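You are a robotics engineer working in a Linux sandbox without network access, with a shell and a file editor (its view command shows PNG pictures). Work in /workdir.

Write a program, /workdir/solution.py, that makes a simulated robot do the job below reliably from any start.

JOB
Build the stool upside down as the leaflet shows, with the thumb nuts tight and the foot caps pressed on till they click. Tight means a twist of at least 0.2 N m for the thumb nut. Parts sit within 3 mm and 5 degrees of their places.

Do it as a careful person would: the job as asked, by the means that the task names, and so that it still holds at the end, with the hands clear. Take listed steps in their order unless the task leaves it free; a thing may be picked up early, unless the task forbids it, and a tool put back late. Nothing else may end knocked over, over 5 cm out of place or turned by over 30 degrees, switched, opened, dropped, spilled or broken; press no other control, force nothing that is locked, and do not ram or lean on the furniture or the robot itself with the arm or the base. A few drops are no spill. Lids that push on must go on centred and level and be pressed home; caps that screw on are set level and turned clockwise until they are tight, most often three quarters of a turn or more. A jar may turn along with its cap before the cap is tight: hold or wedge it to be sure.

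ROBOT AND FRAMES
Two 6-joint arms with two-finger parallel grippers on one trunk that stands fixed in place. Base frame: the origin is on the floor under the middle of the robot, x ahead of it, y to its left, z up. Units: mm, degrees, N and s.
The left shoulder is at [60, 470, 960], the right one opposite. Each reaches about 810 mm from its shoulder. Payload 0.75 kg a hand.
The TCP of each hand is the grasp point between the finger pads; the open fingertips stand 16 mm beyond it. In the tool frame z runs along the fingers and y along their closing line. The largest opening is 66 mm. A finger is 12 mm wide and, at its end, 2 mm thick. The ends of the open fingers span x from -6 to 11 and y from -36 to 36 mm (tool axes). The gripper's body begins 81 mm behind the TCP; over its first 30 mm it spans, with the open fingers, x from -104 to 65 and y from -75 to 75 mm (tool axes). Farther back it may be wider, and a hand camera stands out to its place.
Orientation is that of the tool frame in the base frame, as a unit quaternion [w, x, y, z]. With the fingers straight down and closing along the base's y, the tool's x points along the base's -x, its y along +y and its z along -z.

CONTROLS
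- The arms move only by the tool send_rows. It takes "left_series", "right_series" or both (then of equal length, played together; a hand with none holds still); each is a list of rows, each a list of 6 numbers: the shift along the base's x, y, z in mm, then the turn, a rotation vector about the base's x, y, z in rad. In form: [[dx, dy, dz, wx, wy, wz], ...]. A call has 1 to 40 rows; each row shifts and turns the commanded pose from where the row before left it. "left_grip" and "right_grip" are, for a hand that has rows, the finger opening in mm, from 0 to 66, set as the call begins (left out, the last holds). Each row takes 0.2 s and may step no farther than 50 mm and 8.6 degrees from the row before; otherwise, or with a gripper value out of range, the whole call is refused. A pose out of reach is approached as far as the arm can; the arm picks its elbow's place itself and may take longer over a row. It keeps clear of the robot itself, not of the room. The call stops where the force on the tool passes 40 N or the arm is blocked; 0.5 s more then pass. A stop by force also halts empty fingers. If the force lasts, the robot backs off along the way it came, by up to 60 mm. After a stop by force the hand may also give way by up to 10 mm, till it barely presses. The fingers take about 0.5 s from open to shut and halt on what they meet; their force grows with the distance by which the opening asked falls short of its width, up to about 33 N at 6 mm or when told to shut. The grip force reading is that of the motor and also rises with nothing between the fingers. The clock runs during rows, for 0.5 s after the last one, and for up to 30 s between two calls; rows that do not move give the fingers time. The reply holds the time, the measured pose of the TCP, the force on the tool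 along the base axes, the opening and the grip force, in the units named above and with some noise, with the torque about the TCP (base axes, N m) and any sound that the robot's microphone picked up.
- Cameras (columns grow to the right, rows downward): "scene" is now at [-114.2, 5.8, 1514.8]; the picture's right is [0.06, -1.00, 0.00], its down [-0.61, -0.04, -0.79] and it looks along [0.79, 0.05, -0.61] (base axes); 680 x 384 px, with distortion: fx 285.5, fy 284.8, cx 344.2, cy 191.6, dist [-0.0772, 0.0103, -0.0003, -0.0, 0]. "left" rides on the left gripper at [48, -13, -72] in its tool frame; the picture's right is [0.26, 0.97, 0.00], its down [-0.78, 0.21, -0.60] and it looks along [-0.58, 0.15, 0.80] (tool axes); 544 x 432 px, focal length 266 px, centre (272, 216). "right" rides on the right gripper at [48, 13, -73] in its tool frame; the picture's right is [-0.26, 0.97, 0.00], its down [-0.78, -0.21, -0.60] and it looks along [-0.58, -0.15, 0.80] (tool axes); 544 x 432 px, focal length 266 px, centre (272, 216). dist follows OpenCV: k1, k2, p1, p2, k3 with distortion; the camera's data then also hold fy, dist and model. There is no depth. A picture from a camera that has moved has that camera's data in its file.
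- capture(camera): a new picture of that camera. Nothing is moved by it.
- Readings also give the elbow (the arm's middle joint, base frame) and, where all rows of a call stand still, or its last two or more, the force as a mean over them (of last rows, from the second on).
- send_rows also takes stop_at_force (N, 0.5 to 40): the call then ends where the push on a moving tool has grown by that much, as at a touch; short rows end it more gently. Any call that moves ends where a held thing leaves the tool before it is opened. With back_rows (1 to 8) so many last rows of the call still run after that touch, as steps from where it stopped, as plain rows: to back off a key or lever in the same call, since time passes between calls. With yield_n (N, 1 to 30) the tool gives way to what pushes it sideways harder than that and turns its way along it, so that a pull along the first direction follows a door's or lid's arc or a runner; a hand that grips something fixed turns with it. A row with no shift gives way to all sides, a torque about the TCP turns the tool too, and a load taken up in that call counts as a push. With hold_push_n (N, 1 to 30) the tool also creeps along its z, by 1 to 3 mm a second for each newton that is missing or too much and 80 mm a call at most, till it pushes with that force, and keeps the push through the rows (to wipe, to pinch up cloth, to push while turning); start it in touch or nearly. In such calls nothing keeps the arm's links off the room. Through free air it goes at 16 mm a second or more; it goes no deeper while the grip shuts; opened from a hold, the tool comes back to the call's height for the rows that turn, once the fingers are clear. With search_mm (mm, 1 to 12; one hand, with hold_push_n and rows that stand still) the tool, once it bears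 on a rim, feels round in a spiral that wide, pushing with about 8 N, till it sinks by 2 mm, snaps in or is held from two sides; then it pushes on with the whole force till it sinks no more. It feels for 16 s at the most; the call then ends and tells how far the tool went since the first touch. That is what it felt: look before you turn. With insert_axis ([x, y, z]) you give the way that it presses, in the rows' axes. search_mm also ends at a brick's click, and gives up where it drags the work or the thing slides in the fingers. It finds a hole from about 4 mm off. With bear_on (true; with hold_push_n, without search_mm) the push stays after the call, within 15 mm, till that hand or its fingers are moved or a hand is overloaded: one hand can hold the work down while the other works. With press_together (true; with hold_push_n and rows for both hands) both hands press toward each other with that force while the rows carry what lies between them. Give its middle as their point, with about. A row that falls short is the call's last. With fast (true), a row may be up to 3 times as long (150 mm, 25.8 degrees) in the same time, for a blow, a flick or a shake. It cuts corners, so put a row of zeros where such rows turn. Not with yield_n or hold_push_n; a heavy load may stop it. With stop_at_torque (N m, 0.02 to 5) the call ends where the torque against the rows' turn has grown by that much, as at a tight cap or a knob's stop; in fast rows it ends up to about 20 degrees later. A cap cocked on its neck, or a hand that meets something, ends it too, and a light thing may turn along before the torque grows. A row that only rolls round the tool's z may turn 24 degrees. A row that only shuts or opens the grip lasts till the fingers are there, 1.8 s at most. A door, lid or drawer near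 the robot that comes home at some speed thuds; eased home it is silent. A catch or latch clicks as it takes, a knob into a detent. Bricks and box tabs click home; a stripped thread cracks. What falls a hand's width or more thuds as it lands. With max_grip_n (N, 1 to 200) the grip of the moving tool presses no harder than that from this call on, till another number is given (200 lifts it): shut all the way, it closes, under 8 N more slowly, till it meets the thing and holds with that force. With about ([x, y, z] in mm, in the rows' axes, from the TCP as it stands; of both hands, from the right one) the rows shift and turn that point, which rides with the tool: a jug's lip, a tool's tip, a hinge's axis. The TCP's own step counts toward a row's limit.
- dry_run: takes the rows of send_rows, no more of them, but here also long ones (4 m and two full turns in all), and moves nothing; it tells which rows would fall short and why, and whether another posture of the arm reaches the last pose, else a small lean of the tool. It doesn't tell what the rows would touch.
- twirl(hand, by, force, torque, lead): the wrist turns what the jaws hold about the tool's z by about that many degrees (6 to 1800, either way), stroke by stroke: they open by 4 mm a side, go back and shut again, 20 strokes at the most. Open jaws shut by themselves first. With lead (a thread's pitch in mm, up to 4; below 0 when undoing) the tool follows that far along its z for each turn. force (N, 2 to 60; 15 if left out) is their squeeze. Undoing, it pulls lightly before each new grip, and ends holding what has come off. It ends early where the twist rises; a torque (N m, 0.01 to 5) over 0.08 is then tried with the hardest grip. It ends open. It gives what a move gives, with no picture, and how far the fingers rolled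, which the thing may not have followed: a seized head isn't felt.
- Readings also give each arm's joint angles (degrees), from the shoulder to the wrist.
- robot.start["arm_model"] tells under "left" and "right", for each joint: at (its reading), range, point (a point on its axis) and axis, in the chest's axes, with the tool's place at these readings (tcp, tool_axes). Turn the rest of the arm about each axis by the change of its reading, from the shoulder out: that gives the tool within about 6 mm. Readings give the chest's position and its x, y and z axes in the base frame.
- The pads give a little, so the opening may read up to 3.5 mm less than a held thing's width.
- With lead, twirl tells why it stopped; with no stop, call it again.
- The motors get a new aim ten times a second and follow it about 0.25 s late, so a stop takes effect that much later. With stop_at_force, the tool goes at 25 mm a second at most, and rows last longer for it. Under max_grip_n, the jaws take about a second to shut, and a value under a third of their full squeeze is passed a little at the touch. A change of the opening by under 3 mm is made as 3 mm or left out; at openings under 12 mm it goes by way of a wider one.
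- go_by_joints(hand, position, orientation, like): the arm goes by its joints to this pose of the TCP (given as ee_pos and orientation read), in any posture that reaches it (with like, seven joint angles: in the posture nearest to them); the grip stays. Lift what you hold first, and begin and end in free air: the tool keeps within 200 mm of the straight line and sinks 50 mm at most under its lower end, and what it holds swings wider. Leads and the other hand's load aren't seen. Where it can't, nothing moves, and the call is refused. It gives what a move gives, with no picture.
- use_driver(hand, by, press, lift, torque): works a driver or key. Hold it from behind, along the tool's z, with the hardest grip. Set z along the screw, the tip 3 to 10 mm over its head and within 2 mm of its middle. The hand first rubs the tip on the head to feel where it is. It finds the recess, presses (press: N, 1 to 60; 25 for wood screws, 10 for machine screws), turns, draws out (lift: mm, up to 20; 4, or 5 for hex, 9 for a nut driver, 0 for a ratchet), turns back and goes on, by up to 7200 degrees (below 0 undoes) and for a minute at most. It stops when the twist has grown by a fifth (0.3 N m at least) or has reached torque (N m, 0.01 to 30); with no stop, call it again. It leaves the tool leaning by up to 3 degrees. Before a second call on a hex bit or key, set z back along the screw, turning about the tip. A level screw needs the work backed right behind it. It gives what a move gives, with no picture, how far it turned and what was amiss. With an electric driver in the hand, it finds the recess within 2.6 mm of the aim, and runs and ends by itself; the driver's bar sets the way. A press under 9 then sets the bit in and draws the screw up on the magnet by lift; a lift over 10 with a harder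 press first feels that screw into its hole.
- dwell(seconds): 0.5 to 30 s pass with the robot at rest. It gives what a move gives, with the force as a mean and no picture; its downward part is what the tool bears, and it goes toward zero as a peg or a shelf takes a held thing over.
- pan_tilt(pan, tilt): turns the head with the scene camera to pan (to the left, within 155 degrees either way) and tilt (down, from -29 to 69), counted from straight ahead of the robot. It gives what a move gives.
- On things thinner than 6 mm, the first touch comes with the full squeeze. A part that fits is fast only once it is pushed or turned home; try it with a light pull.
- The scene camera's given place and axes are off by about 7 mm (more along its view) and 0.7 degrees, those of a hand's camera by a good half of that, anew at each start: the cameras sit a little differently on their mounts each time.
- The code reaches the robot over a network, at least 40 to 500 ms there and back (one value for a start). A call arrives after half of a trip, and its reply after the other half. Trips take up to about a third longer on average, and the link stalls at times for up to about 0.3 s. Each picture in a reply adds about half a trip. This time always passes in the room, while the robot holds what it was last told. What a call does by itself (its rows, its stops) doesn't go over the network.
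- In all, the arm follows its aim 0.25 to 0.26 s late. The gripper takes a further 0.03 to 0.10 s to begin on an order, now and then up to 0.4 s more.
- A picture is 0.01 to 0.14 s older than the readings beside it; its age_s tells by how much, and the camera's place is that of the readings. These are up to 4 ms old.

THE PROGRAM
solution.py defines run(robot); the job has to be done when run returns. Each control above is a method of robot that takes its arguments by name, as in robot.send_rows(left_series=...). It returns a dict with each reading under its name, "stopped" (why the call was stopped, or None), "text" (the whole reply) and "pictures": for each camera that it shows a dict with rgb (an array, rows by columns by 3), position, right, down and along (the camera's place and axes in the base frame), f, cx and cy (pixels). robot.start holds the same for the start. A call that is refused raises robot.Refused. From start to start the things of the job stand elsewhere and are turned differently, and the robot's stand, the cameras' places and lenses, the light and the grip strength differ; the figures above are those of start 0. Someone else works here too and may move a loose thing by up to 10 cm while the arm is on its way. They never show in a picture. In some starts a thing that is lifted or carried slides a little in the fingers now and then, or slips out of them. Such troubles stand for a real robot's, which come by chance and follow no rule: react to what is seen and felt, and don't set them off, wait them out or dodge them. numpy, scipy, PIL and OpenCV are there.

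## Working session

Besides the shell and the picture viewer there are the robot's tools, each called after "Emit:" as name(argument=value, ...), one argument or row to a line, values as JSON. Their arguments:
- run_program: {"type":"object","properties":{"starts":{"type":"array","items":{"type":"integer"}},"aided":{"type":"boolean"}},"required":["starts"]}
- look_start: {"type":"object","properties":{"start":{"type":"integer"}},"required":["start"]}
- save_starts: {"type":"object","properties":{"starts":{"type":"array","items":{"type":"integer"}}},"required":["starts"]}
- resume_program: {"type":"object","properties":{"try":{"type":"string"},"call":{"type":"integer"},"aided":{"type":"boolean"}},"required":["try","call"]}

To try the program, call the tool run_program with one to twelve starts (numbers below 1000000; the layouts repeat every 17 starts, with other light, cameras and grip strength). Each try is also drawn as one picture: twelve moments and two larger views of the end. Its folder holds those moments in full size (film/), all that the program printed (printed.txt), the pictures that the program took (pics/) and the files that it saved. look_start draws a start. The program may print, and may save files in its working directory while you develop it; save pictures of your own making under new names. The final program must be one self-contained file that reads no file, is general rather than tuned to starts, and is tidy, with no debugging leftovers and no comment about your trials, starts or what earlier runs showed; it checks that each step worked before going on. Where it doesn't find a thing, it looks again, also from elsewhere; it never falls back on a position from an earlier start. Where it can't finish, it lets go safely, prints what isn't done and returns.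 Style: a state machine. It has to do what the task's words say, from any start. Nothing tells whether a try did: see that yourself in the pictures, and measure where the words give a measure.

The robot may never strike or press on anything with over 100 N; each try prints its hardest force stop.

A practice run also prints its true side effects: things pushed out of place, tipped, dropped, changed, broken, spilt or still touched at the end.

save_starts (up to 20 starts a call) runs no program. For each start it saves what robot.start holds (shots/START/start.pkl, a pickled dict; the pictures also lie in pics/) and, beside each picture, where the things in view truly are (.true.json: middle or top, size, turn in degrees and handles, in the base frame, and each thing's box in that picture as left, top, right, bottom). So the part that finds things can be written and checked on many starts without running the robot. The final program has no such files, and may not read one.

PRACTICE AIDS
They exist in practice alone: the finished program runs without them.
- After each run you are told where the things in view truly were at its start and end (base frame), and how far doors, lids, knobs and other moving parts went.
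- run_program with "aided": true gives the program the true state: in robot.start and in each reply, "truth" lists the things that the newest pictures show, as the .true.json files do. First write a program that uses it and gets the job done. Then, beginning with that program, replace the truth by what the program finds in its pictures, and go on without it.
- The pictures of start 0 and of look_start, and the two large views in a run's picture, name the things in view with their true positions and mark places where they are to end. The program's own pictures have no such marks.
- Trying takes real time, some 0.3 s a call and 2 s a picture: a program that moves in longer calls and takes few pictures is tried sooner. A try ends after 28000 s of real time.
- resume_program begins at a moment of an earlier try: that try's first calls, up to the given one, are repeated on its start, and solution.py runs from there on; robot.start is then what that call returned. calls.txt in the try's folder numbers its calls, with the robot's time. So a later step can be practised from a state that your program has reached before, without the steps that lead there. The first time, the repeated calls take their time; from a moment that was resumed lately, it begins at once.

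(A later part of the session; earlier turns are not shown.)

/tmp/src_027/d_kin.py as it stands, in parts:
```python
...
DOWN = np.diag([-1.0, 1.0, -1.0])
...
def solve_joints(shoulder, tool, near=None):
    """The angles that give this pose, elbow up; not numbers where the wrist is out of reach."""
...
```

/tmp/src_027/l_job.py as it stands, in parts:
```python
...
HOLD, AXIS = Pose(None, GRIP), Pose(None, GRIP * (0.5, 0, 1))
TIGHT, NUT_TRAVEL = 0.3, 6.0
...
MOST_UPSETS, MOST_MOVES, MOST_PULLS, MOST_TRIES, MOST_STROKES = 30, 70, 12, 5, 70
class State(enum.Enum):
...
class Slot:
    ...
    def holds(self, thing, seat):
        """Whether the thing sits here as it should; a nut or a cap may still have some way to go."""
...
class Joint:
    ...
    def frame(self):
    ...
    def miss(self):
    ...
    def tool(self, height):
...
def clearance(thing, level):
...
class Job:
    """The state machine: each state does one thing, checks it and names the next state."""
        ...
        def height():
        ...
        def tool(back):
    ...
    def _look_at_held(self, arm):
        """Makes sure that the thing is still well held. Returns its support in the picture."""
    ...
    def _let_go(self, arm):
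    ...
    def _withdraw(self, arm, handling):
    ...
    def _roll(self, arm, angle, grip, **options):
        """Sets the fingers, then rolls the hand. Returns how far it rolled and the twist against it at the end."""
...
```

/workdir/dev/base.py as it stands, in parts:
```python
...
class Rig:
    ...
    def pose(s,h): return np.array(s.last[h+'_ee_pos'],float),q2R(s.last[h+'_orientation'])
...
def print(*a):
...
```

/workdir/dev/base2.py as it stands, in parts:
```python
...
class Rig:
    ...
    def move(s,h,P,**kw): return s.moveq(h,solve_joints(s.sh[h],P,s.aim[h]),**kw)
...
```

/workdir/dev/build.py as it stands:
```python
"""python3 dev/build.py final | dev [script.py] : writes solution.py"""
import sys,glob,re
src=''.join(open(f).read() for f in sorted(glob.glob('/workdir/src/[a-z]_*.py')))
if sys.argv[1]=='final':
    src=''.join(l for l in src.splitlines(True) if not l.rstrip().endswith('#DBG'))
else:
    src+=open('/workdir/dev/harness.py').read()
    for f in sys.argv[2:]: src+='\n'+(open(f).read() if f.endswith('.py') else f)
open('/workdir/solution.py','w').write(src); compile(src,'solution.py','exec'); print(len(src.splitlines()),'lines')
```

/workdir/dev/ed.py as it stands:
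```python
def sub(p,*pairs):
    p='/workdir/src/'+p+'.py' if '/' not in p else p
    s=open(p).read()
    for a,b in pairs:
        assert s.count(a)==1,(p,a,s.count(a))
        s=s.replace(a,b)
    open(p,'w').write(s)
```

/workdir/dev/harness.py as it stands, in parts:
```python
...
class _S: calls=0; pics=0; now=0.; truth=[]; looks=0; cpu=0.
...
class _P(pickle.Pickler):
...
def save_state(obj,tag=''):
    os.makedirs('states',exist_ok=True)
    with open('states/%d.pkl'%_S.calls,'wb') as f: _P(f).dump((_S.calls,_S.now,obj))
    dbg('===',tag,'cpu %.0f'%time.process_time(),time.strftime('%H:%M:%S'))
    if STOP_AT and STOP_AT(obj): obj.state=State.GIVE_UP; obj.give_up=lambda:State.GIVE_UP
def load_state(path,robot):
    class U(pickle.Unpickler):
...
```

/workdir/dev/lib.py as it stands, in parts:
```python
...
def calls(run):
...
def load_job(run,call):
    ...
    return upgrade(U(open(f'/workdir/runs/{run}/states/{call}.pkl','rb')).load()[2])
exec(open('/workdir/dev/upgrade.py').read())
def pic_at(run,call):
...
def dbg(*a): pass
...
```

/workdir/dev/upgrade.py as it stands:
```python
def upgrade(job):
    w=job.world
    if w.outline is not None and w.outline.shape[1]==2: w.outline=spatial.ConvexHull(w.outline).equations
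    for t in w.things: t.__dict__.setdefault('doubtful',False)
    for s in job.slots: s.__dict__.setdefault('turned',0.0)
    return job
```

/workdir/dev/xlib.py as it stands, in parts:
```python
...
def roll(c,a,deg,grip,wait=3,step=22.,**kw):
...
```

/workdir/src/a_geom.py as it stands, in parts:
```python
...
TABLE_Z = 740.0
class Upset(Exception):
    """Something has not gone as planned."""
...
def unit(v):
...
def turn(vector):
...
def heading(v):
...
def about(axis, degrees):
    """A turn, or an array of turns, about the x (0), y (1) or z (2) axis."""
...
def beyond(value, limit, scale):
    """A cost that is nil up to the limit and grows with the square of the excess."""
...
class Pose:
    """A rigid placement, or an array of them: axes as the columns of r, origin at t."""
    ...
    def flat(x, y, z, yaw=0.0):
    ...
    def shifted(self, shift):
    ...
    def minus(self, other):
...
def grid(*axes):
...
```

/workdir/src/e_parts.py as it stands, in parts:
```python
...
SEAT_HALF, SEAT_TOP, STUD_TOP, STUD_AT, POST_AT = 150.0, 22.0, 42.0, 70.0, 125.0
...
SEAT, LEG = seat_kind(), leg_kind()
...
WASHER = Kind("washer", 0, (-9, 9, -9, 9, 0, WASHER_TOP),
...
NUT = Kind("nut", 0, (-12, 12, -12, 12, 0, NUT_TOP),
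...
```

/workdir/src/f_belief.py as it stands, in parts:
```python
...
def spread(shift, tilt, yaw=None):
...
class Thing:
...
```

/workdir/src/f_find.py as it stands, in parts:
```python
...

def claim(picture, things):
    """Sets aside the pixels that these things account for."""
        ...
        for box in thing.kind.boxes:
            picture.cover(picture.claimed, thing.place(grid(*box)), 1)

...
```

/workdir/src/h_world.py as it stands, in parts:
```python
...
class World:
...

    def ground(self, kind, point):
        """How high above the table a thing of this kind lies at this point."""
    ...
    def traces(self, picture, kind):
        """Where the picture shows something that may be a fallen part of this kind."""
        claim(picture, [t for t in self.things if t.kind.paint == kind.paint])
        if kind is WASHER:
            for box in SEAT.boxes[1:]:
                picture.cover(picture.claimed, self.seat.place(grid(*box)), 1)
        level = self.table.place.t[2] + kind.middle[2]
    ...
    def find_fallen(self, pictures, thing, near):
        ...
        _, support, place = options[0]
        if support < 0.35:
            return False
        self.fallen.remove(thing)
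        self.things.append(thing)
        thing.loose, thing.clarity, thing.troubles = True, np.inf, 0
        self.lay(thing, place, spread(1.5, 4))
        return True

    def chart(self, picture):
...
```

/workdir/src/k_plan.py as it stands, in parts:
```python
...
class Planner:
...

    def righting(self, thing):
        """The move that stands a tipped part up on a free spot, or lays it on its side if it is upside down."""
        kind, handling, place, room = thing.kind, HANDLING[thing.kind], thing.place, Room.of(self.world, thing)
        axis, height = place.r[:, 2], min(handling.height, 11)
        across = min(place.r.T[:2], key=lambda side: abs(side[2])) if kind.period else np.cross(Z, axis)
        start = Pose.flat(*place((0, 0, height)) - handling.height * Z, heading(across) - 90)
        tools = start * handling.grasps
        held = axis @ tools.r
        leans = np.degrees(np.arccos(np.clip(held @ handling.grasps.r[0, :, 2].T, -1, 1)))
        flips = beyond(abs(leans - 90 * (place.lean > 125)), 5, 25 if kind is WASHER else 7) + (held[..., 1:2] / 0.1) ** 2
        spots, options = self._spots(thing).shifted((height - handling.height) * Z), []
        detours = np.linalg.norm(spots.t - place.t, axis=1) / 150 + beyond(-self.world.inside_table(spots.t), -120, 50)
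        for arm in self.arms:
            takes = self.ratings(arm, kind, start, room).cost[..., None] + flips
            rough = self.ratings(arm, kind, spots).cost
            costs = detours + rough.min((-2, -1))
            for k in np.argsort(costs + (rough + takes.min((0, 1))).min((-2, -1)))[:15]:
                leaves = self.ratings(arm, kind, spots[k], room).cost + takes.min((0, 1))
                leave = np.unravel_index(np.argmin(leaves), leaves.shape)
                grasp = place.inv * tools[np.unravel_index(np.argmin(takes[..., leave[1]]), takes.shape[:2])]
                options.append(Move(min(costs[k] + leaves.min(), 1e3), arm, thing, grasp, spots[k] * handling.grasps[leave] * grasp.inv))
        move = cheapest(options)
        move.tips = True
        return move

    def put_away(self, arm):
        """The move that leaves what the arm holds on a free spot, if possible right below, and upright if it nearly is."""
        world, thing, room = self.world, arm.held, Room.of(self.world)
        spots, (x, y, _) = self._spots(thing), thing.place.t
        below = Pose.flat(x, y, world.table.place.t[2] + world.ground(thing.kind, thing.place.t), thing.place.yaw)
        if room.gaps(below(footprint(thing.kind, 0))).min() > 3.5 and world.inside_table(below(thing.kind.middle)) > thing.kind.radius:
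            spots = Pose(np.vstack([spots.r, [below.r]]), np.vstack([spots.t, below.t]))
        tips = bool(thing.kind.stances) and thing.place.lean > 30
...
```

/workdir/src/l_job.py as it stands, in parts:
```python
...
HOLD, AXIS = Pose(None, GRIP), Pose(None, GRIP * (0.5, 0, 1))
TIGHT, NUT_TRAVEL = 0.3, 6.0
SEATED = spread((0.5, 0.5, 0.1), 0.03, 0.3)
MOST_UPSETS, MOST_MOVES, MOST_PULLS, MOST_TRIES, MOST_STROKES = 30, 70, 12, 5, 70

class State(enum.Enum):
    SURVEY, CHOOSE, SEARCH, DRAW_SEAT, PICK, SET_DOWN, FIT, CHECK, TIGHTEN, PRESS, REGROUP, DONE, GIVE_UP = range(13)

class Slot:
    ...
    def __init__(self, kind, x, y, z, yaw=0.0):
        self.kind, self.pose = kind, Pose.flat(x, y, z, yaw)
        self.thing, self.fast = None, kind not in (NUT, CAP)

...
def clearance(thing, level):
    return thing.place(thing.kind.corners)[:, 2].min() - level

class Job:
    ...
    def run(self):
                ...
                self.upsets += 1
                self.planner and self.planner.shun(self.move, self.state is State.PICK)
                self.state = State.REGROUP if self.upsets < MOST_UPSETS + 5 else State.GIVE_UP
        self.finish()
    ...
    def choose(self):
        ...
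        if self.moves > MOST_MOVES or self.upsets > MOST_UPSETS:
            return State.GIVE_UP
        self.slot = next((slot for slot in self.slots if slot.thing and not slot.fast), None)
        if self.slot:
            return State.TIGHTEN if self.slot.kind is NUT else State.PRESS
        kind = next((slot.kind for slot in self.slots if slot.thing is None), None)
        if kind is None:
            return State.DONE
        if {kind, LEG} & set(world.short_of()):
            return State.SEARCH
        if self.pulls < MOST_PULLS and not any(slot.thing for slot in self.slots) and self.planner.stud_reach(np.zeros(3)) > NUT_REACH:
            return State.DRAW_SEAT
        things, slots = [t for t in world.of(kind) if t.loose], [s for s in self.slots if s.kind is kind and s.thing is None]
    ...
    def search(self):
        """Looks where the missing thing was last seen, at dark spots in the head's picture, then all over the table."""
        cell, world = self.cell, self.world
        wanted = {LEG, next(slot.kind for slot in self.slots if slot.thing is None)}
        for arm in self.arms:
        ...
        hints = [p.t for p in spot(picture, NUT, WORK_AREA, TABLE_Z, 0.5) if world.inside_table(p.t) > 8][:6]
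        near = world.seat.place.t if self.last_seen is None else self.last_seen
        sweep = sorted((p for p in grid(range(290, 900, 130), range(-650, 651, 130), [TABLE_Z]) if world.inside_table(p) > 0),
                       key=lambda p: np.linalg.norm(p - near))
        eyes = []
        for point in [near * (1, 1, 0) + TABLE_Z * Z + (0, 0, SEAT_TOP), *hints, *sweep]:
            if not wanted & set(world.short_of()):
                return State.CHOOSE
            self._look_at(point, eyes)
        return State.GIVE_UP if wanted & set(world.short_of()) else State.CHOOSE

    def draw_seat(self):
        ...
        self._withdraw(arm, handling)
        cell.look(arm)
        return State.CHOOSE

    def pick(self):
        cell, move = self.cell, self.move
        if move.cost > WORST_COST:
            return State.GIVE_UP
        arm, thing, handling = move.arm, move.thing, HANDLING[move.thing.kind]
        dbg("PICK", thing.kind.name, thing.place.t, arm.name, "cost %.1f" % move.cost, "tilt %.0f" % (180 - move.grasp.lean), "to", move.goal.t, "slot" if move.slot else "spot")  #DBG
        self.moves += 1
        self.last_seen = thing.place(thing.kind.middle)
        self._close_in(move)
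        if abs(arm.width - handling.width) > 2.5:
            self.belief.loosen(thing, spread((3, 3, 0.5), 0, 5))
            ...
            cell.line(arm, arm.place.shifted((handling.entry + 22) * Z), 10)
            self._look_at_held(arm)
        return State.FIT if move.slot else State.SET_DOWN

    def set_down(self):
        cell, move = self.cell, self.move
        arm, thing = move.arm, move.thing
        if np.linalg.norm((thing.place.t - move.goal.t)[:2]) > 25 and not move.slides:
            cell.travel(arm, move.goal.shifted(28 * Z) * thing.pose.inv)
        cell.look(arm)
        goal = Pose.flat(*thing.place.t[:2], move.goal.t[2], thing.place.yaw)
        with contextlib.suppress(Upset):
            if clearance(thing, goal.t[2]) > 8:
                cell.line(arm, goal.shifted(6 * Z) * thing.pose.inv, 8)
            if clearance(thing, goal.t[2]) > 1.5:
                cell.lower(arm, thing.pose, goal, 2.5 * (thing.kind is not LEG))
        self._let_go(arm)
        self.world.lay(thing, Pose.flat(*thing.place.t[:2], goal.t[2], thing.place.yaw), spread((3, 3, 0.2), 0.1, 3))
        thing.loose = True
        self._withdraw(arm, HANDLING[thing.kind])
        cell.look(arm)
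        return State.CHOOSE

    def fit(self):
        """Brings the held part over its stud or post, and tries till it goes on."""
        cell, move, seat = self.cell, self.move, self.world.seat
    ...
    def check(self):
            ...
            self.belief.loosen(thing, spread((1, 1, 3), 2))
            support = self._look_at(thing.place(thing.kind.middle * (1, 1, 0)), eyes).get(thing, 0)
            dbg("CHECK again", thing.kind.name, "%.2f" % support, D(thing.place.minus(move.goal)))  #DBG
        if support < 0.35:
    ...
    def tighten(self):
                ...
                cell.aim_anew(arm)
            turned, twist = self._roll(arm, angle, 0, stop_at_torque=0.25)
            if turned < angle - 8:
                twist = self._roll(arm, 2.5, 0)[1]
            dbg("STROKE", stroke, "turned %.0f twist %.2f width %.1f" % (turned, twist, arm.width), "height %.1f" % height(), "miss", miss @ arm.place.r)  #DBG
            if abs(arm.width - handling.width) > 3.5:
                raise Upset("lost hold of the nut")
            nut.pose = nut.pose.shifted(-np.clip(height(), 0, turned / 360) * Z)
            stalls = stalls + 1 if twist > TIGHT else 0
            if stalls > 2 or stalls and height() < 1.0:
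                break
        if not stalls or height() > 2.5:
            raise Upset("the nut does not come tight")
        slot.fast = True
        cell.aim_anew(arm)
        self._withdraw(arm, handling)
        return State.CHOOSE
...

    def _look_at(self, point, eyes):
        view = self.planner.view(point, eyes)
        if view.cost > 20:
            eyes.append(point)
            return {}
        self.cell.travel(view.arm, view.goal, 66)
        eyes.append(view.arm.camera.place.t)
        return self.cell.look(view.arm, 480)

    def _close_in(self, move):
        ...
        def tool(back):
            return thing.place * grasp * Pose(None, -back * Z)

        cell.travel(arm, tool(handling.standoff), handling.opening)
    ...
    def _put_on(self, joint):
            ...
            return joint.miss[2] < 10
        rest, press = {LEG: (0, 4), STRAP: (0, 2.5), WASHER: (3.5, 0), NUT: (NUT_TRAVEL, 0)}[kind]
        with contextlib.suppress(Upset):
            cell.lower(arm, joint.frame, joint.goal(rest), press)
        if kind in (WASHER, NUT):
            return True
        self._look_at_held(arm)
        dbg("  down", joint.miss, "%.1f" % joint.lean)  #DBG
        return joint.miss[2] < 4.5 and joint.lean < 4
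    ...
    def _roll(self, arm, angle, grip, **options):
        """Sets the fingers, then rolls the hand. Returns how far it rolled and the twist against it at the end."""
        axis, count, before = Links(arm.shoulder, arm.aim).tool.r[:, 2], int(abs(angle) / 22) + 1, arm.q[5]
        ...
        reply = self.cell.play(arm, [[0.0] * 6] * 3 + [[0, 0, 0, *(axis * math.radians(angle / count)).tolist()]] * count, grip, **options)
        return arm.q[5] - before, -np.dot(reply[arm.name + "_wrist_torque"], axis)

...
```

```bash
cd /workdir; cat > /tmp/e3.py <<'EOF'
exec(open('/workdir/dev/ed.py').read())
sub('f_find',('def claim(picture, things):','def claim(picture, things, margin=1):'),('thing.place(grid(*box)), 1)','thing.place(grid(*box)), margin)'))
sub('h_world',('''        claim(picture, [t for t in self.things if t.kind.paint == kind.paint])
''','''        claim(picture, [t for t in self.things if t.kind.paint == kind.paint], 2)
'''),('self.seat.place(grid(*box)), 1)','self.seat.place(grid(*box)))'))
sub('l_job',
('TIGHT, NUT_TRAVEL = 0.3, 6.0','TIGHT, NUT_TRAVEL = 0.26, 6.0'),
('30, 70, 12, 5, 70','30, 80, 12, 5, 45'),
('SURVEY, CHOOSE, SEARCH, DRAW_SEAT, PICK, SET_DOWN, FIT, CHECK, TIGHTEN, PRESS, REGROUP, DONE, GIVE_UP = range(13)',
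 'SURVEY, CHOOSE, SEARCH, RECOVER, DRAW_SEAT, PICK, SET_DOWN, FIT, CHECK, TIGHTEN, PRESS, REGROUP, DONE, GIVE_UP = range(14)'),
('self.thing, self.fast = None, kind not in (NUT, CAP)','self.thing, self.fast, self.turned = None, kind not in (NUT, CAP), 0.0'),
('''    return thing.place(thing.kind.corners)[:, 2].min() - level''','''    return thing.place(thing.kind.hull)[:, 2].min() - level'''),
('''                self.planner and self.planner.shun(self.move, self.state is State.PICK)
''','''                if self.move:
                    self.move.thing.troubles += 1
                    self.planner.shun(self.move, self.state is State.PICK)
'''),
('''            return State.GIVE_UP
        self.slot = next(''','''            return State.GIVE_UP
        for thing in world.things:
            if thing.loose and thing.kind.stances and thing.troubles > 1:
                world.lose(thing)
        if world.fallen:
            return State.RECOVER
        for thing in world.things:
            if thing.loose and thing.tipped:
                self.move = self.planner.righting(thing)
                return State.PICK
        self.slot = next('''),
('''        for arm in self.arms:
            cell.park(arm)
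        picture = cell.overlook()
        claim(picture, [t for t in world.things if t.kind is not SEAT])
''','''        picture = self._overlook()
        claim(picture, [t for t in world.things if t.kind is not SEAT])
'''),
('''        cell, world = self.cell, self.world
        wanted =''','''        world = self.world
        wanted ='''),
('''        near = world.seat.place.t if self.last_seen is None else self.last_seen
        sweep = sorted((p for p in grid(range(290, 900, 130), range(-650, 651, 130), [TABLE_Z]) if world.inside_table(p) > 0),
                       key=lambda p: np.linalg.norm(p - near))
        eyes = []
        for point in [near * (1, 1, 0) + TABLE_Z * Z + (0, 0, SEAT_TOP), *hints, *sweep]:
            if not wanted & set(world.short_of()):
                return State.CHOOSE
            self._look_at(point, eyes)
        return State.GIVE_UP if wanted & set(world.short_of()) else State.CHOOSE
''','''        (near, *sweep), eyes = self._sweep(world.seat.place.t if self.last_seen is None else self.last_seen), []
        for point in [near, *hints, *sweep]:
            if wanted & set(world.short_of()):
                self._look_at(point, eyes)
        for kind in wanted & set(world.short_of()):
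            if not kind.stances:
                return State.GIVE_UP
            world.lose(world.add(kind, Pose(None, near), RESTING))
        return State.CHOOSE

    def recover(self):
        """Finds a small part that has fallen: near its last place, in the head's picture, then all over the table."""
        world, thing, tried, eyes = self.world, self.world.fallen[0], [], []
        near, *sweep = self._sweep(thing.place.t)
        for point in [near, None, *sweep]:
            picture = self._overlook() if point is None else self._look_at(point, eyes, distance=240)
            traces = sorted(world.traces(picture, thing.kind), key=lambda p: np.linalg.norm(p - near)) if picture else []
            dbg("  traces", *traces)  #DBG
            for trace in traces[:5]:
                if all(np.linalg.norm(trace - other) > 20 for other in tried):
                    tried.append(trace)
                    if self._examine(thing, trace):
                        return State.CHOOSE
        return State.GIVE_UP
'''),
('''        if np.linalg.norm((thing.place.t - move.goal.t)[:2]) > 25 and not move.slides:
            cell.travel(arm, move.goal.shifted(28 * Z) * thing.pose.inv)
        cell.look(arm)
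        goal = Pose.flat(*thing.place.t[:2], move.goal.t[2], thing.place.yaw)
        with contextlib.suppress(Upset):
            if clearance(thing, goal.t[2]) > 8:
                cell.line(arm, goal.shifted(6 * Z) * thing.pose.inv, 8)
            if clearance(thing, goal.t[2]) > 1.5:
                cell.lower(arm, thing.pose, goal, 2.5 * (thing.kind is not LEG))
        self._let_go(arm)
        self.world.lay(thing, Pose.flat(*thing.place.t[:2], goal.t[2], thing.place.yaw), spread((3, 3, 0.2), 0.1, 3))
        thing.loose = True
        self._withdraw(arm, HANDLING[thing.kind])
        cell.look(arm)
        return State.CHOOSE
''','''        level = self.world.level(move.goal(thing.kind.middle))
        if move.tips or np.linalg.norm((thing.place.t - move.goal.t)[:2]) > 25 and not move.slides:
            cell.travel(arm, move.goal.shifted(28 * Z) * (move.grasp if move.tips else thing.pose.inv))
        cell.look(arm)
        goal = thing.place.shifted(-clearance(thing, level) * Z) if move.tips else Pose.flat(*thing.place.t[:2], level, thing.place.yaw)
        with contextlib.suppress(Upset):
            if clearance(thing, level) > 8:
                cell.line(arm, goal.shifted(6 * Z) * thing.pose.inv, 8)
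            if clearance(thing, level) > 1.5:
                cell.lower(arm, thing.pose, goal, 2.5 * (thing.kind is not LEG))
        held = abs(arm.width - HANDLING[thing.kind].width) < 4
        self._let_go(arm)
        self.world.lay(thing, Pose.flat(*thing.place.t[:2], level, thing.place.yaw), spread((3, 3, 0.2), 0.1, 3))
        thing.loose = True
        self._withdraw(arm, HANDLING[thing.kind])
        if move.tips or not held:
            self._lose(thing)
        cell.look(arm)
        return State.CHOOSE
'''),
('''            support = self._look_at(thing.place(thing.kind.middle * (1, 1, 0)), eyes).get(thing, 0)
''','''            if self._look_at(thing.place(thing.kind.middle * (1, 1, 0)), eyes):
                support = self.cell.support.get(thing, 0)
'''),
('''        if support < 0.35:
            self.last_seen = thing.place.t
            self.world.forget(thing)
        thing.loose = True
        if not (support >= 0.35 and move.slot.holds(thing, seat)):
            raise Upset("the %s does not sit right" % thing.kind.name)
        return State.CHOOSE
''','''        thing.loose = True
        if support >= 0.35 and move.slot.holds(thing, seat):
            return State.CHOOSE
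        if support < 0.35 or thing.kind.stances:
            self._lose(thing)
        raise Upset("the %s does not sit right" % thing.kind.name)
'''),
('''        cell.look(arm)
        cell.line(arm, goal(middle.r) * AXIS.inv, 10)
        first, stalls = arm.aim[5] - angle / 2, 0
        for stroke in range(MOST_STROKES):
            self._roll(arm, first - arm.aim[5], handling.opening)
''','''        cell.look(arm)
        self._make_sure_of_stool(arm)
        cell.line(arm, goal(middle.r) * AXIS.inv, 10)
        half_way, stalls = arm.aim[5], 0
        for stroke in range(MOST_STROKES):
            span = min(angle, 1150 / max(180 - middle.lean, 1)) if slot.turned < 400 else angle
            self._roll(arm, half_way - span / 2 - arm.aim[5], handling.opening)
'''),
('''            turned, twist = self._roll(arm, angle, 0, stop_at_torque=0.25)
            if turned < angle - 8:
                twist = self._roll(arm, 2.5, 0)[1]
            dbg("STROKE", stroke, "turned %.0f twist %.2f width %.1f" % (turned, twist, arm.width), "height %.1f" % height(), "miss", miss @ arm.place.r)  #DBG
            if abs(arm.width - handling.width) > 3.5:
                raise Upset("lost hold of the nut")
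            nut.pose = nut.pose.shifted(-np.clip(height(), 0, turned / 360) * Z)
            stalls = stalls + 1 if twist > TIGHT else 0
            if stalls > 2 or stalls and height() < 1.0:
                break
        if not stalls or height() > 2.5:
            raise Upset("the nut does not come tight")
        slot.fast = True
        cell.aim_anew(arm)
''','''            turned, stalled = self._roll(arm, span, 0, stop_at_torque=TIGHT)
            dbg("STROKE", stroke, "turned %.0f twist %.2f width %.1f" % (turned, stalled, arm.width), "height %.1f" % height(), "miss", miss @ arm.place.r)  #DBG
            if abs(arm.width - handling.width) > 3.5:
                slot.thing, slot.turned = None, 0.0
                self._lose(nut)
                raise Upset("lost hold of the nut")
            nut.pose = nut.pose.shifted(-np.clip(height(), 0, turned / 360) * Z)
            slot.turned += turned
            stalls = stalls + 1 if stalled else 0
            slot.fast = stalls > 2 and slot.turned > 330 * NUT_TRAVEL or stalls > 4 and height() < 2 or slot.turned > 700 * NUT_TRAVEL
            if slot.fast or stalls > 6:
                break
        if not slot.fast:
            raise Upset("the nut does not come tight")
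        cell.aim_anew(arm)
'''),
('''                self.last_seen = thing.place(thing.kind.middle)
                self.world.forget(thing)
                arm.held''','''                self._lose(thing)
                arm.held'''),
('''    def _look_at(self, point, eyes):
        view = self.planner.view(point, eyes)
        if view.cost > 20:
            eyes.append(point)
            return {}
        self.cell.travel(view.arm, view.goal, 66)
        eyes.append(view.arm.camera.place.t)
        return self.cell.look(view.arm, 480)
''','''    def _lose(self, thing):
        self.last_seen = thing.place(thing.kind.middle)
        self.world.lose(thing)

    def _sweep(self, near):
        """The point below this one, then points all over the table, the nearest first."""
        points = grid(range(290, 900, 130), range(-650, 651, 130), [TABLE_Z])
        points = sorted(points[self.world.inside_table(points) > 0], key=lambda p: np.linalg.norm(p - near))
        return [np.r_[p[:2], self.world.level(p) + 8] for p in [near, *points]]

    def _overlook(self):
        for arm in self.arms:
            self.cell.park(arm)
        return self.cell.overlook()

    def _look_at(self, point, eyes, **options):
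        """Takes a hand's camera to look at a point, away from where eyes have been. Returns the picture, if there is a way."""
        view = self.planner.view(point, eyes, **options)
        if view.cost > 25:
            eyes.append(point)
            return None
        self.cell.travel(view.arm, view.goal, 66)
        eyes.append(view.arm.camera.place.t)
        self.cell.look(view.arm, 480)
        return self.cell.picture

    def _examine(self, thing, point):
        """Looks at what may be a fallen part from three sides. Tells whether it is."""
        pictures, eyes = [], []
        while len(pictures) < 3 and len(eyes) < 2 + 2 * bool(pictures):
            picture = self._look_at(point, eyes, aslant=True)
            traces = [p for p in self.world.traces(picture, thing.kind) if np.linalg.norm(p - point) < 40] if picture else []
            if traces:
                point = point + (min(traces, key=lambda p: np.linalg.norm(p - point)) - point) / (1 + len(pictures))
                pictures.append(picture)
        save_views(self, thing, pictures, point)  #DBG
        return len(pictures) > 1 and self.world.find_fallen(pictures, thing, point)

    def _make_sure_of_stool(self, arm):
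        """Looks for the stool from the head if the hand's last picture did not show it where it is thought to be."""
        if self.world.stool_support(self.cell.support) < 0.42:
            self.belief.loosen(self.world.seat, spread((6, 6, 0), 0, 2))
            self.cell.overlook()
            if self.world.stool_support(self.cell.look(arm)) < 0.42:
                raise Upset("the stool is not where it was")
'''),
('''            return thing.place * grasp * Pose(None, -back * Z)
''','''            r = turn(thing.place.minus(planned)[5] * Z) @ planned.r @ grasp.r
            return Pose(r, thing.place(grasp(frame.t))) * Pose(None, -frame.t - back * Z)
'''),
('''        self._look_at_held(arm)
        self.cell.line(arm, joint.tool(entry + 7), 8)
''','''        self._look_at_held(arm)
        self._make_sure_of_stool(arm)
        self.cell.line(arm, joint.tool(entry + 7), 8)
'''),
('NUT: (NUT_TRAVEL, 0)}','NUT: (NUT_TRAVEL, 2.5)}'),
('''        if kind in (WASHER, NUT):
            return True
''','''        if kind in (WASHER, NUT):
            dbg("  down", joint.miss, "%.1f" % joint.lean)  #DBG
            return kind is WASHER or abs(joint.miss[2] - NUT_TRAVEL) < 2.3
'''),
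('''Returns how far it rolled and the twist against it at the end."""''','''Returns how far it rolled, and whether the twist stopped it."""'''),
('''-np.dot(reply[arm.name + "_wrist_torque"], axis)''','''"torque" in (reply["stopped"] or "")'''))
sub('h_world',('''    def ground(self, kind, point):''','''    def level(self, point):
        """The height of the table or the seat below this point."""
        return self.table.place.t[2] + SEAT_TOP * self.over_seat(point)

    def ground(self, kind, point):'''))
sub('/workdir/dev/harness.py',('''    with open('states/%d.pkl'%_S.calls,'wb') as f:''','''    obj.cell.picture=None
    with open('states/%d.pkl'%_S.calls,'wb') as f:'''),
('def load_state(','''def save_views(job,thing,pictures,point):
    os.makedirs('views',exist_ok=True); job.cell.picture=None
    pics=[(p.rgb.astype('uint8'),p.f,p.centre,p.pose,p.cast,p.blocked) for p in pictures]
    with open('views/%d.pkl'%_S.calls,'wb') as f: _P(f).dump((job,thing,pics,point,_S.truth))
def load_state('''))
sub('/workdir/dev/upgrade.py',("t.__dict__.setdefault('doubtful',False)","t.__dict__.setdefault('troubles',0)\n    w.__dict__.setdefault('fallen',[]); job.cell.__dict__.setdefault('support',{})"))
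EOF
python3 /tmp/e3.py; grep -h "stopped" runs/027_start6/dbg.txt | grep torque | head -2; python3 - <<'EOF'
exec(open('/workdir/dev/lib.py').read())
print({r['stopped'] for c,n,kw,r in calls('027_start6') if r.get('stopped')})
EOF
cat dev/p_caps.py; grep -n "put_away" -A16 src/k_plan.py | head -24
```

```text
 544  824.7     >> send_rows ['stopped in row 6 (right hand): the torque grew by the amount asked; the commanded pose is now the measured one']
 548  831.0     >> send_rows ['stopped in row 6 (right hand): the torque grew by the amount asked; the commanded pose is now the measured one']
{'stopped in row 9 (right hand): the torque grew by the amount asked; the commanded pose is now the measured one', 'stopped in row 3 (right hand): it sank and bears again, or is held from two sides; the commanded pose is now the measured one', 'stopped in row 6 (right hand): the torque grew by the amount asked; the commanded pose is now the measured one', 'stopped in row 8 (left hand): the torque grew by the amount asked; the commanded pose is now the measured one', 'stopped in row 6 (left hand): the torque grew by the amount asked; the commanded pose is now the measured one', 'stopped in row 3 (left hand): it sank and bears again, or is held from two sides; the commanded pose is now the measured one', 'stopped in row 9 (left hand): the torque grew by the amount asked; the commanded pose is now the measured one', 'stopped in row 8 (right hand): the torque grew by the amount asked; the commanded pose is now the measured one'}
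_slots=stool_slots
def stool_slots(g):
    s=_slots(g); return s[:4]+s[-4:]
236:    def put_away(self, arm):
237-        """The move that leaves what the arm holds on a free spot, if possible right below, and upright if it nearly is."""
238-        world, thing, room = self.world, arm.held, Room.of(self.world)
239-        spots, (x, y, _) = self._spots(thing), thing.place.t
240-        below = Pose.flat(x, y, world.table.place.t[2] + world.ground(thing.kind, thing.place.t), thing.place.yaw)
241-        if room.gaps(below(footprint(thing.kind, 0))).min() > 3.5 and world.inside_table(below(thing.kind.middle)) > thing.kind.radius:
242-            spots = Pose(np.vstack([spots.r, [below.r]]), np.vstack([spots.t, below.t]))
243-        tips = bool(thing.kind.stances) and thing.place.lean > 30
244-        stance = Pose(below.r.T @ thing.place.r) if tips else Pose()
245-        goals = spots * stance.shifted(-stance(thing.kind.hull)[:, 2].min() * Z)
246-        q = solve_joints(arm.shoulder, goals.shifted(7 * Z) * thing.pose.inv)
247-        costs = room.rate(arm, q, hand_beads(arm, HANDLING[thing.kind].opening))
248-        costs += np.minimum(self.ratings(arm, thing.kind, spots, None, True).cost.min((-2, -1)), 20) / 2
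249-        costs += np.linalg.norm(spots.t - below.t, axis=1) ** 0.5 + abs(wrap(spots.yaw - below.yaw)) / 30
250-        costs += 100 * (arm.pinned(arm.q) & (q[:, 1] < arm.q[1] + arm.errors[OFFSETS][1] - 1))
251-        move = Move(costs.min(), arm, thing, thing.pose.inv, goals[np.argmin(costs)])
252-        move.tips = tips
```

```bash
cd /workdir; cat > /tmp/e4.py <<'EOF'
exec(open('/workdir/dev/ed.py').read())
sub('l_job',('''level = self.world.level(move.goal(thing.kind.middle))''','''level = move.goal(thing.kind.hull)[:, 2].min()'''))
sub('k_plan',('''                options.append(Move(min(costs[k] + leaves.min(), 1e3), arm, thing, grasp, spots[k] * handling.grasps[leave] * grasp.inv))
''','''                goal = spots[k] * handling.grasps[leave] * grasp.inv
                goal = goal.shifted((self.world.level(spots.t[k]) - goal(kind.hull)[:, 2].min()) * Z)
                options.append(Move(min(costs[k] + leaves.min(), 1e3), arm, thing, grasp, goal))
'''),
('''        if room.gaps(below(''','''        if not thing.kind.period:
            spots = spots * Pose(about(2, below.yaw - world.seat.place.yaw))
        if room.gaps(below('''))
EOF
python3 /tmp/e4.py
cat > dev/x9.py <<'EOF'
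# drop experiment
EARLY=False; DROP_KINDS=(NUT,CAP,WASHER,NUT,CAP)
_choose,_set_down=Job.choose,Job.set_down
def truth_near(p):
    T=[t for t in _S.truth if isinstance(t,dict)]
    return T
def choose(self):
    if not hasattr(self,'rng'): self.rng=np.random.default_rng(int(abs(self.arms[0].q[0]*1e4))); self.drops=0
    st=_choose(self)
    if st in (State.PICK,State.DRAW_SEAT) and not (self.move and self.move.tips) and (EARLY or st is State.PICK and self.move.thing.kind is WASHER):
        kind=DROP_KINDS[self.drops%len(DROP_KINDS)]; self.drops+=1; self.moves=self.upsets=0
        ts=[t for t in self.world.of(kind) if t.loose]; last=[t for t in ts if t.clarity==np.inf]
        if not ts: return State.SEARCH
        self.move=self.planner.to_spot(min(last or ts,key=lambda t:least_cost(self.planner._takes(t)))); self.move.drop=True
        return State.PICK
    return st
def set_down(self):
    if not getattr(self.move,'drop',0): return _set_down(self)
    arm,thing,w,R=self.move.arm,self.move.thing,self.world,self.rng; room=Room.of(w)
    over=R.random()<0.6
    for _ in range(400):
        p=w.seat.place((*R.uniform(-110,110,2),SEAT_TOP)) if over else np.r_[R.uniform(330,620),R.uniform(-500,500),TABLE_Z]
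        if w.inside_table(p)<110: continue
        tool=Pose(about(2,R.uniform(0,360))@about(1,R.uniform(-45,45))@DOWN,p+R.uniform(50,130)*Z)
        if room.rate(arm,solve_joints(arm.shoulder,tool)[None],hand_beads(arm,45)+(0,0,0,8))[0]<2: break
    else: return _set_down(self)
    self.cell.travel(arm,tool); self.cell.grip(arm,45); dbg('DROPPED',thing.kind.name,p,'lean %.0f'%thing.place.lean)
    raise Upset('dropped on purpose')
Job.choose,Job.set_down=choose,set_down
EOF
cat > /tmp/t3.py <<'EOF'
exec(open('/workdir/dev/lib.py').read())
import time
job=load_job('027_start6',468); w=job.world
for kind in (NUT,CAP,WASHER):
  for lean in (20,45,90,135,180):
    if kind is WASHER and lean>90: continue
    for pos in ((480,0,0),(420,350,0)):
        r=about(2,np.random.uniform(0,360))@about(1,lean); P=Pose(r,(pos[0],pos[1],0)); P=P.shifted((w.level(P.t)-P(kind.hull)[:,2].min())*Z)
        t=w.add(kind,P,RESTING); t0=time.time(); m=job.planner.righting(t)
        print(kind.name,lean,pos[:2],m.arm.name,'cost %.1f'%m.cost,'take %.0f leave %.0f lean %.0f'%(180-(t.place*m.grasp).lean,180-(m.goal*m.grasp).lean,m.goal.lean),m.goal.t,'%.1fs'%(time.time()-t0)); w.forget(t)
eyes=[]
for p in ((480,0,770),(420,350,750),(700,290,750)):
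    eyes=[]
    for k in range(3):
        v=job.planner.view(np.array(p,float),eyes,aslant=True); e=v.goal((48,0,-72)); eyes.append(e); d=e-p
        print(p,v.arm.name,'%.1f'%v.cost,'range %.0f bearing %.0f elev %.0f'%(np.linalg.norm(d),heading(d),np.degrees(np.arcsin(unit(d)[2]))))
EOF
python3 /tmp/t3.py
```

```text
nut 20 (480, 0) left cost 1.8 take 20 leave 0 lean 0 [415.39  31.06 763.21] 3.5s
nut 20 (420, 350) left cost 0.7 take 10 leave 5 lean 5 [429.98 389.04 741.86] 1.6s
nut 45 (480, 0) left cost 2.9 take 20 leave 15 lean 10 [435.92  32.39 764.51] 3.4s
nut 45 (420, 350) left cost 2.7 take 20 leave 15 lean 10 [429.95 388.09 742.51] 1.5s
nut 90 (480, 0) right cost 21.0 take 20 leave 45 lean 25 [412.25 -93.55 766.39] 3.3s
nut 90 (420, 350) left cost 11.1 take 40 leave 40 lean 10 [430.05 391.91 742.51] 1.5s
nut 135 (480, 0) right cost 4.0 take 15 leave 20 lean 100 [407.19 -79.38 778.73] 3.2s
nut 135 (420, 350) left cost 2.8 take 20 leave 15 lean 100 [429.73 379.17 756.73] 1.4s
nut 180 (480, 0) left cost 11.3 take 35 leave 45 lean 100 [424.55  30.83 778.69] 3.2s
nut 180 (420, 350) left cost 11.1 take 35 leave 45 lean 100 [430.27 400.83 756.7 ] 1.5s
cap 20 (480, 0) right cost 1.6 take 20 leave 0 lean 0 [412.37 -88.9  763.21] 1.0s
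cap 20 (420, 350) left cost 1.1 take 0 leave 15 lean 5 [430.02 390.96 742.17] 0.7s
cap 45 (480, 0) left cost 3.0 take 30 leave 10 lean 5 [434.56  31.06 764.17] 0.9s
cap 45 (420, 350) left cost 2.0 take 20 leave 20 lean 5 [429.98 389.04 742.17] 0.7s
cap 90 (480, 0) right cost 21.3 take 15 leave 50 lean 25 [414.77   6.42 767.86] 0.9s
cap 90 (420, 350) left cost 64.6 take 15 leave 50 lean 55 [409.01 389.77 750.22] 0.6s
cap 135 (480, 0) right cost 10.0 take 20 leave 50 lean 105 [404.26  11.34 779.53] 0.9s
cap 135 (420, 350) left cost 2.2 take 25 leave 15 lean 95 [429.72 379.05 754.08] 0.7s
cap 180 (480, 0) left cost 8.0 take 35 leave 45 lean 100 [424.55  30.83 777.86] 1.0s
cap 180 (420, 350) left cost 7.9 take 35 leave 45 lean 100 [430.27 400.83 755.86] 0.6s
washer 20 (480, 0) left cost 3.8 take 25 leave 0 lean 8 [435.82  50.67 764.53] 4.1s
washer 20 (420, 350) left cost 2.8 take 10 leave 10 lean 20 [429.9  389.67 744.64] 2.2s
washer 45 (480, 0) left cost 2.1 take 20 leave 5 lean 20 [435.98  50.88 766.64] 3.9s
washer 45 (420, 350) left cost 2.0 take 10 leave 10 lean 25 [429.99 389.58 745.45] 2.3s
washer 90 (480, 0) left cost 6.2 take 25 leave 20 lean 45 [434.9   31.07 770.3 ] 3.9s
washer 90 (420, 350) left cost 7.4 take 5 leave 25 lean 60 [429.55 389.26 749.9 ] 2.4s
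(480, 0, 770) right 0.2 range 170 bearing -150 elev 50
(480, 0, 770) left 1.7 range 170 bearing 90 elev 50
(480, 0, 770) right 4.4 range 321 bearing -90 elev 50
(420, 350, 750) left 1.7 range 170 bearing -150 elev 50
(420, 350, 750) left 1.7 range 170 bearing 60 elev 50
(420, 350, 750) left 2.3 range 170 bearing -60 elev 50
(700, 290, 750) left 10.9 range 241 bearing 120 elev 35
(700, 290, 750) left 11.2 range 241 bearing 180 elev 35
(700, 290, 750) left 13.9 range 321 bearing 150 elev 50
```

```bash
cd /workdir; cat > /tmp/e5.py <<'EOF'
s=open('/workdir/src/k_plan.py').read()
a=s.index('    def righting'); b=s.index('    def put_away')
s=s[:a]+'''    def righting(self, thing):
        """The move that stands a tipped part up on a free spot, or else lays it on its side so that the next move can."""
        kind, handling, place, room = thing.kind, HANDLING[thing.kind], thing.place, Room.of(self.world, thing)
        axis, height = place.r[:, 2], min(handling.height, 11)
        across = min(place.r.T[:2], key=lambda side: abs(side[2])) if kind.period else np.cross(Z, axis)
        start = Pose.flat(*place((0, 0, height)) - handling.height * Z, heading(across) - 90)
        tools = start * handling.grasps
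        held = axis @ tools.r
        ends = np.einsum("bxy,iay->iabx", handling.grasps.r[0], held)
        leans = np.degrees(np.arccos(np.clip(ends[..., 2], -1, 1)))
        standing, lying = beyond(leans, 5, 20 if kind is WASHER else 7), beyond(abs(leans - 90), 5, 7) + 16
        spots, options = self._spots(thing).shifted((height - handling.height) * Z), []
        detours = np.linalg.norm(spots.t - place.t, axis=1) / 150 + beyond(-self.world.inside_table(spots.t), -120, 50)
        for arm in self.arms:
            takes = (self.ratings(arm, kind, start, room).cost + (held[..., 1] / 0.1) ** 2)[..., None]
            rough = self.ratings(arm, kind, spots).cost
            costs = detours + rough.min((-2, -1))
            for k in np.argsort(costs + (rough + (takes + np.minimum(standing, lying)).min((0, 1))).min((-2, -1)))[:15]:
                leaves = self.ratings(arm, kind, spots[k], room).cost
                steep = leaves[:, abs(handling.tilts) == 35]
                onward = np.minimum(steep, np.roll(steep[:, ::-1], len(steep) // 2, 0))[:, (ends[..., 0] > 0).astype(int)]
                total = takes + np.minimum(standing, lying + onward) + leaves[:, None, None]
                j, i, a, b = np.unravel_index(np.argmin(total), total.shape)
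                grasp = place.inv * tools[i, a]
                goal = spots[k] * handling.grasps[j, b] * grasp.inv
                goal = goal.shifted((self.world.level(spots.t[k]) - goal(kind.hull)[:, 2].min()) * Z)
                options.append(Move(min(costs[k] + total.min(), 1e3), arm, thing, grasp, goal))
        move = cheapest(options)
        move.tips = True
        return move

'''+s[b:]
open('/workdir/src/k_plan.py','w').write(s)
EOF
python3 /tmp/e5.py
cat > /tmp/t3.py <<'EOF'
exec(open('/workdir/dev/lib.py').read())
import time
job=load_job('027_start6',468); w=job.world; np.random.seed(1)
for kind in (CAP,NUT):
  for lean in (90,90,180):
    for pos in ((480,0,0),(420,350,0),(680,290,0)):
        r=about(2,np.random.uniform(0,360))@about(1,lean); P=Pose(r,(pos[0],pos[1],0)); out=[]
        for k in range(4):
            P=P.shifted((w.level(P.t)-P(kind.hull)[:,2].min())*Z)
            t=w.add(kind,P,RESTING); t0=time.time(); m=job.planner.righting(t); w.forget(t)
            out.append('%s %.0f (%.0f/%.0f->%.0f)'%(m.arm.name[0],m.cost,180-(t.place*m.grasp).lean,180-(m.goal*m.grasp).lean,m.goal.lean))
            if m.goal.lean<35: break
            P=Pose(about(2,heading(m.goal.r[:,2]))@about(1,90),m.goal.t)
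        print(kind.name,lean,pos[:2],*out)
EOF
python3 /tmp/t3.py
```

```text
cap 90 (480, 0) l 8 (30/50->10)
cap 90 (420, 350) l 8 (35/45->10)
cap 90 (680, 290) l 1000 (15/30->135) l 8 (35/45->10)
cap 90 (480, 0) l 8 (30/50->10)
cap 90 (420, 350) l 21 (25/20->95) l 8 (35/45->10)
cap 90 (680, 290) l 1000 (20/35->90) l 25 (15/50->25)
cap 180 (480, 0) l 30 (45/30->105) l 8 (35/45->10)
cap 180 (420, 350) l 26 (35/45->100) l 8 (35/45->10)
cap 180 (680, 290) l 1000 (15/50->115) l 20 (20/15->95) l 8 (35/45->10)
nut 90 (480, 0) r 12 (35/45->10)
nut 90 (420, 350) l 19 (45/35->10)
nut 90 (680, 290) l 106 (40/30->99) l 13 (25/45->20)
nut 90 (480, 0) l 16 (30/45->15)
nut 90 (420, 350) l 11 (40/40->10)
nut 90 (680, 290) l 1000 (25/0->96) l 21 (10/5->95) l 11 (40/40->10)
nut 180 (480, 0) l 32 (35/45->100) l 11 (40/40->10)
nut 180 (420, 350) l 31 (35/45->100) l 11 (40/40->10)
nut 180 (680, 290) l 1000 (20/30->130) l 13 (35/45->10)
```

```bash
cd /workdir; python3 dev/build.py dev dev/x9.py "EARLY=True" "STOP_AT=lambda job: _S.now>520"
```

```text
2826 lines
```

Emit:
run_program(
  starts=[0,3],
  aided=true,
)

```text
start 0: the program ran to its end; ended at 624 s after 288 calls; force stops 0; side effects: none; picture: runs/028_start0/film.png
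truly, at the start (base frame, mm): stool seat middle [608.0, 68.0, 761.0], turned 87.0 degrees; tie strap middle [506.0, 343.0, 756.0], turned -67.0 degrees; tie strap middle [556.0, 364.0, 756.0], turned -67.0 degrees; gold stool leg middle [711.0, 535.0, 829.0], turned -58.0 degrees; washer middle [478.0, -139.0, 759.0], turned -97.0 degrees; gold stool leg middle [774.0, 348.0, 829.0], turned -116.0 degrees; washer middle [471.0, -189.0, 759.0], turned -97.0 degrees; gold stool leg middle [702.0, -210.0, 829.0], turned -89.0 degrees; washer middle [465.0, -238.0, 759.0], turned -97.0 degrees; gold stool leg middle [556.0, -425.0, 829.0], turned 10.0 degrees; thumb nut middle [405.0, -149.0, 748.0], turned 111.0 degrees; foot cap middle [557.0, 497.0, 752.0], turned -13.0 degrees; thumb nut middle [710.0, -331.0, 748.0], turned -57.0 degrees; foot cap middle [407.0, 220.0, 752.0], turned 173.0 degrees; thumb nut middle [394.0, -389.0, 748.0], turned 20.0 degrees; foot cap middle [367.0, 323.0, 752.0], turned 59.0 degrees
truly, at the end (base frame, mm): stool seat middle [608.0, 68.0, 761.0], turned 87.0 degrees; tie strap middle [506.0, 343.0, 756.0], turned -67.0 degrees; tie strap middle [556.0, 364.0, 756.0], turned -67.0 degrees; gold stool leg middle [711.0, 535.0, 829.0], turned -58.0 degrees; washer middle [479.0, -125.0, 759.0], turned -110.0 degrees; gold stool leg middle [774.0, 348.0, 829.0], turned -116.0 degrees; washer middle [471.0, -174.0, 759.0], turned -96.0 degrees; gold stool leg middle [702.0, -210.0, 829.0], turned -89.0 degrees; washer middle [462.0, -223.0, 759.0], turned -99.0 degrees; gold stool leg middle [556.0, -425.0, 829.0], turned 10.0 degrees; thumb nut middle [405.0, -149.0, 748.0], turned 111.0 degrees; foot cap middle [556.0,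 496.0, 752.0], turned -14.0 degrees; thumb nut middle [710.0, -331.0, 748.0], turned -57.0 degrees; foot cap middle [407.0, 220.0, 752.0], turned 173.0 degrees; thumb nut middle [394.0, -389.0, 748.0], turned 20.0 degrees; foot cap middle [367.0, 323.0, 752.0], turned 59.0 degrees
Not done: leg, leg, leg, leg, strap, strap, washer, washer, washer, washer, nut, nut, nut, nut, cap, cap, cap, cap.

start 3: the program ran to its end; ended at 920 s after 393 calls; force stops 0; side effects: none; picture: runs/028_start3/film.png
truly, at the start (base frame, mm): stool seat middle [430.0, 37.0, 761.0], turned -87.0 degrees; tie strap middle [382.0, 334.0, 756.0], turned -89.0 degrees; tie strap middle [436.0, 335.0, 756.0], turned -89.0 degrees; gold stool leg middle [522.0, 309.0, 829.0], turned 175.0 degrees; washer middle [390.0, -175.0, 759.0], turned -90.0 degrees; gold stool leg middle [681.0, 507.0, 829.0], turned -47.0 degrees; washer middle [390.0, -225.0, 759.0], turned -90.0 degrees; gold stool leg middle [641.0, -288.0, 829.0], turned -15.0 degrees; washer middle [390.0, -275.0, 759.0], turned -90.0 degrees; gold stool leg middle [490.0, -311.0, 829.0], turned 36.0 degrees; washer middle [390.0, -325.0, 759.0], turned -90.0 degrees; thumb nut middle [440.0, -426.0, 748.0], turned 72.0 degrees; foot cap middle [349.0, 544.0, 752.0], turned -31.0 degrees; thumb nut middle [451.0, -176.0, 748.0], turned -174.0 degrees; foot cap middle [460.0, 475.0, 752.0], turned 128.0 degrees; thumb nut middle [354.0, -388.0, 748.0], turned 109.0 degrees
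truly, at the end (base frame, mm): stool seat middle [430.0, 37.0, 761.0], turned -87.0 degrees; tie strap middle [382.0, 334.0, 756.0], turned -89.0 degrees; tie strap middle [436.0, 335.0, 756.0], turned -89.0 degrees; gold stool leg middle [522.0, 309.0, 829.0], turned 175.0 degrees; washer middle [390.0, -175.0, 759.0], turned -90.0 degrees; gold stool leg middle [681.0, 507.0, 829.0], turned -47.0 degrees; washer middle [390.0, -225.0, 759.0], turned -90.0 degrees; gold stool leg middle [641.0, -288.0, 829.0], turned -15.0 degrees; washer middle [390.0, -275.0, 759.0], turned -90.0 degrees; gold stool leg middle [490.0, -311.0, 829.0], turned 36.0 degrees; washer middle [446.0, -481.0, 741.0], turned -176.0 degrees; thumb nut middle [440.0, -426.0, 748.0], turned 72.0 degrees; foot cap middle [349.0, 544.0, 752.0], turned -31.0 degrees; thumb nut middle [405.0, 55.0, 770.0], turned 58.0 degrees; foot cap middle [460.0, 475.0, 752.0], turned 128.0 degrees; thumb nut middle [354.0, -388.0, 748.0], turned 109.0 degrees
Not done: leg, leg, leg, leg, strap, strap, washer, washer, washer, washer, nut, nut, nut, nut, cap, cap, cap, cap.
```

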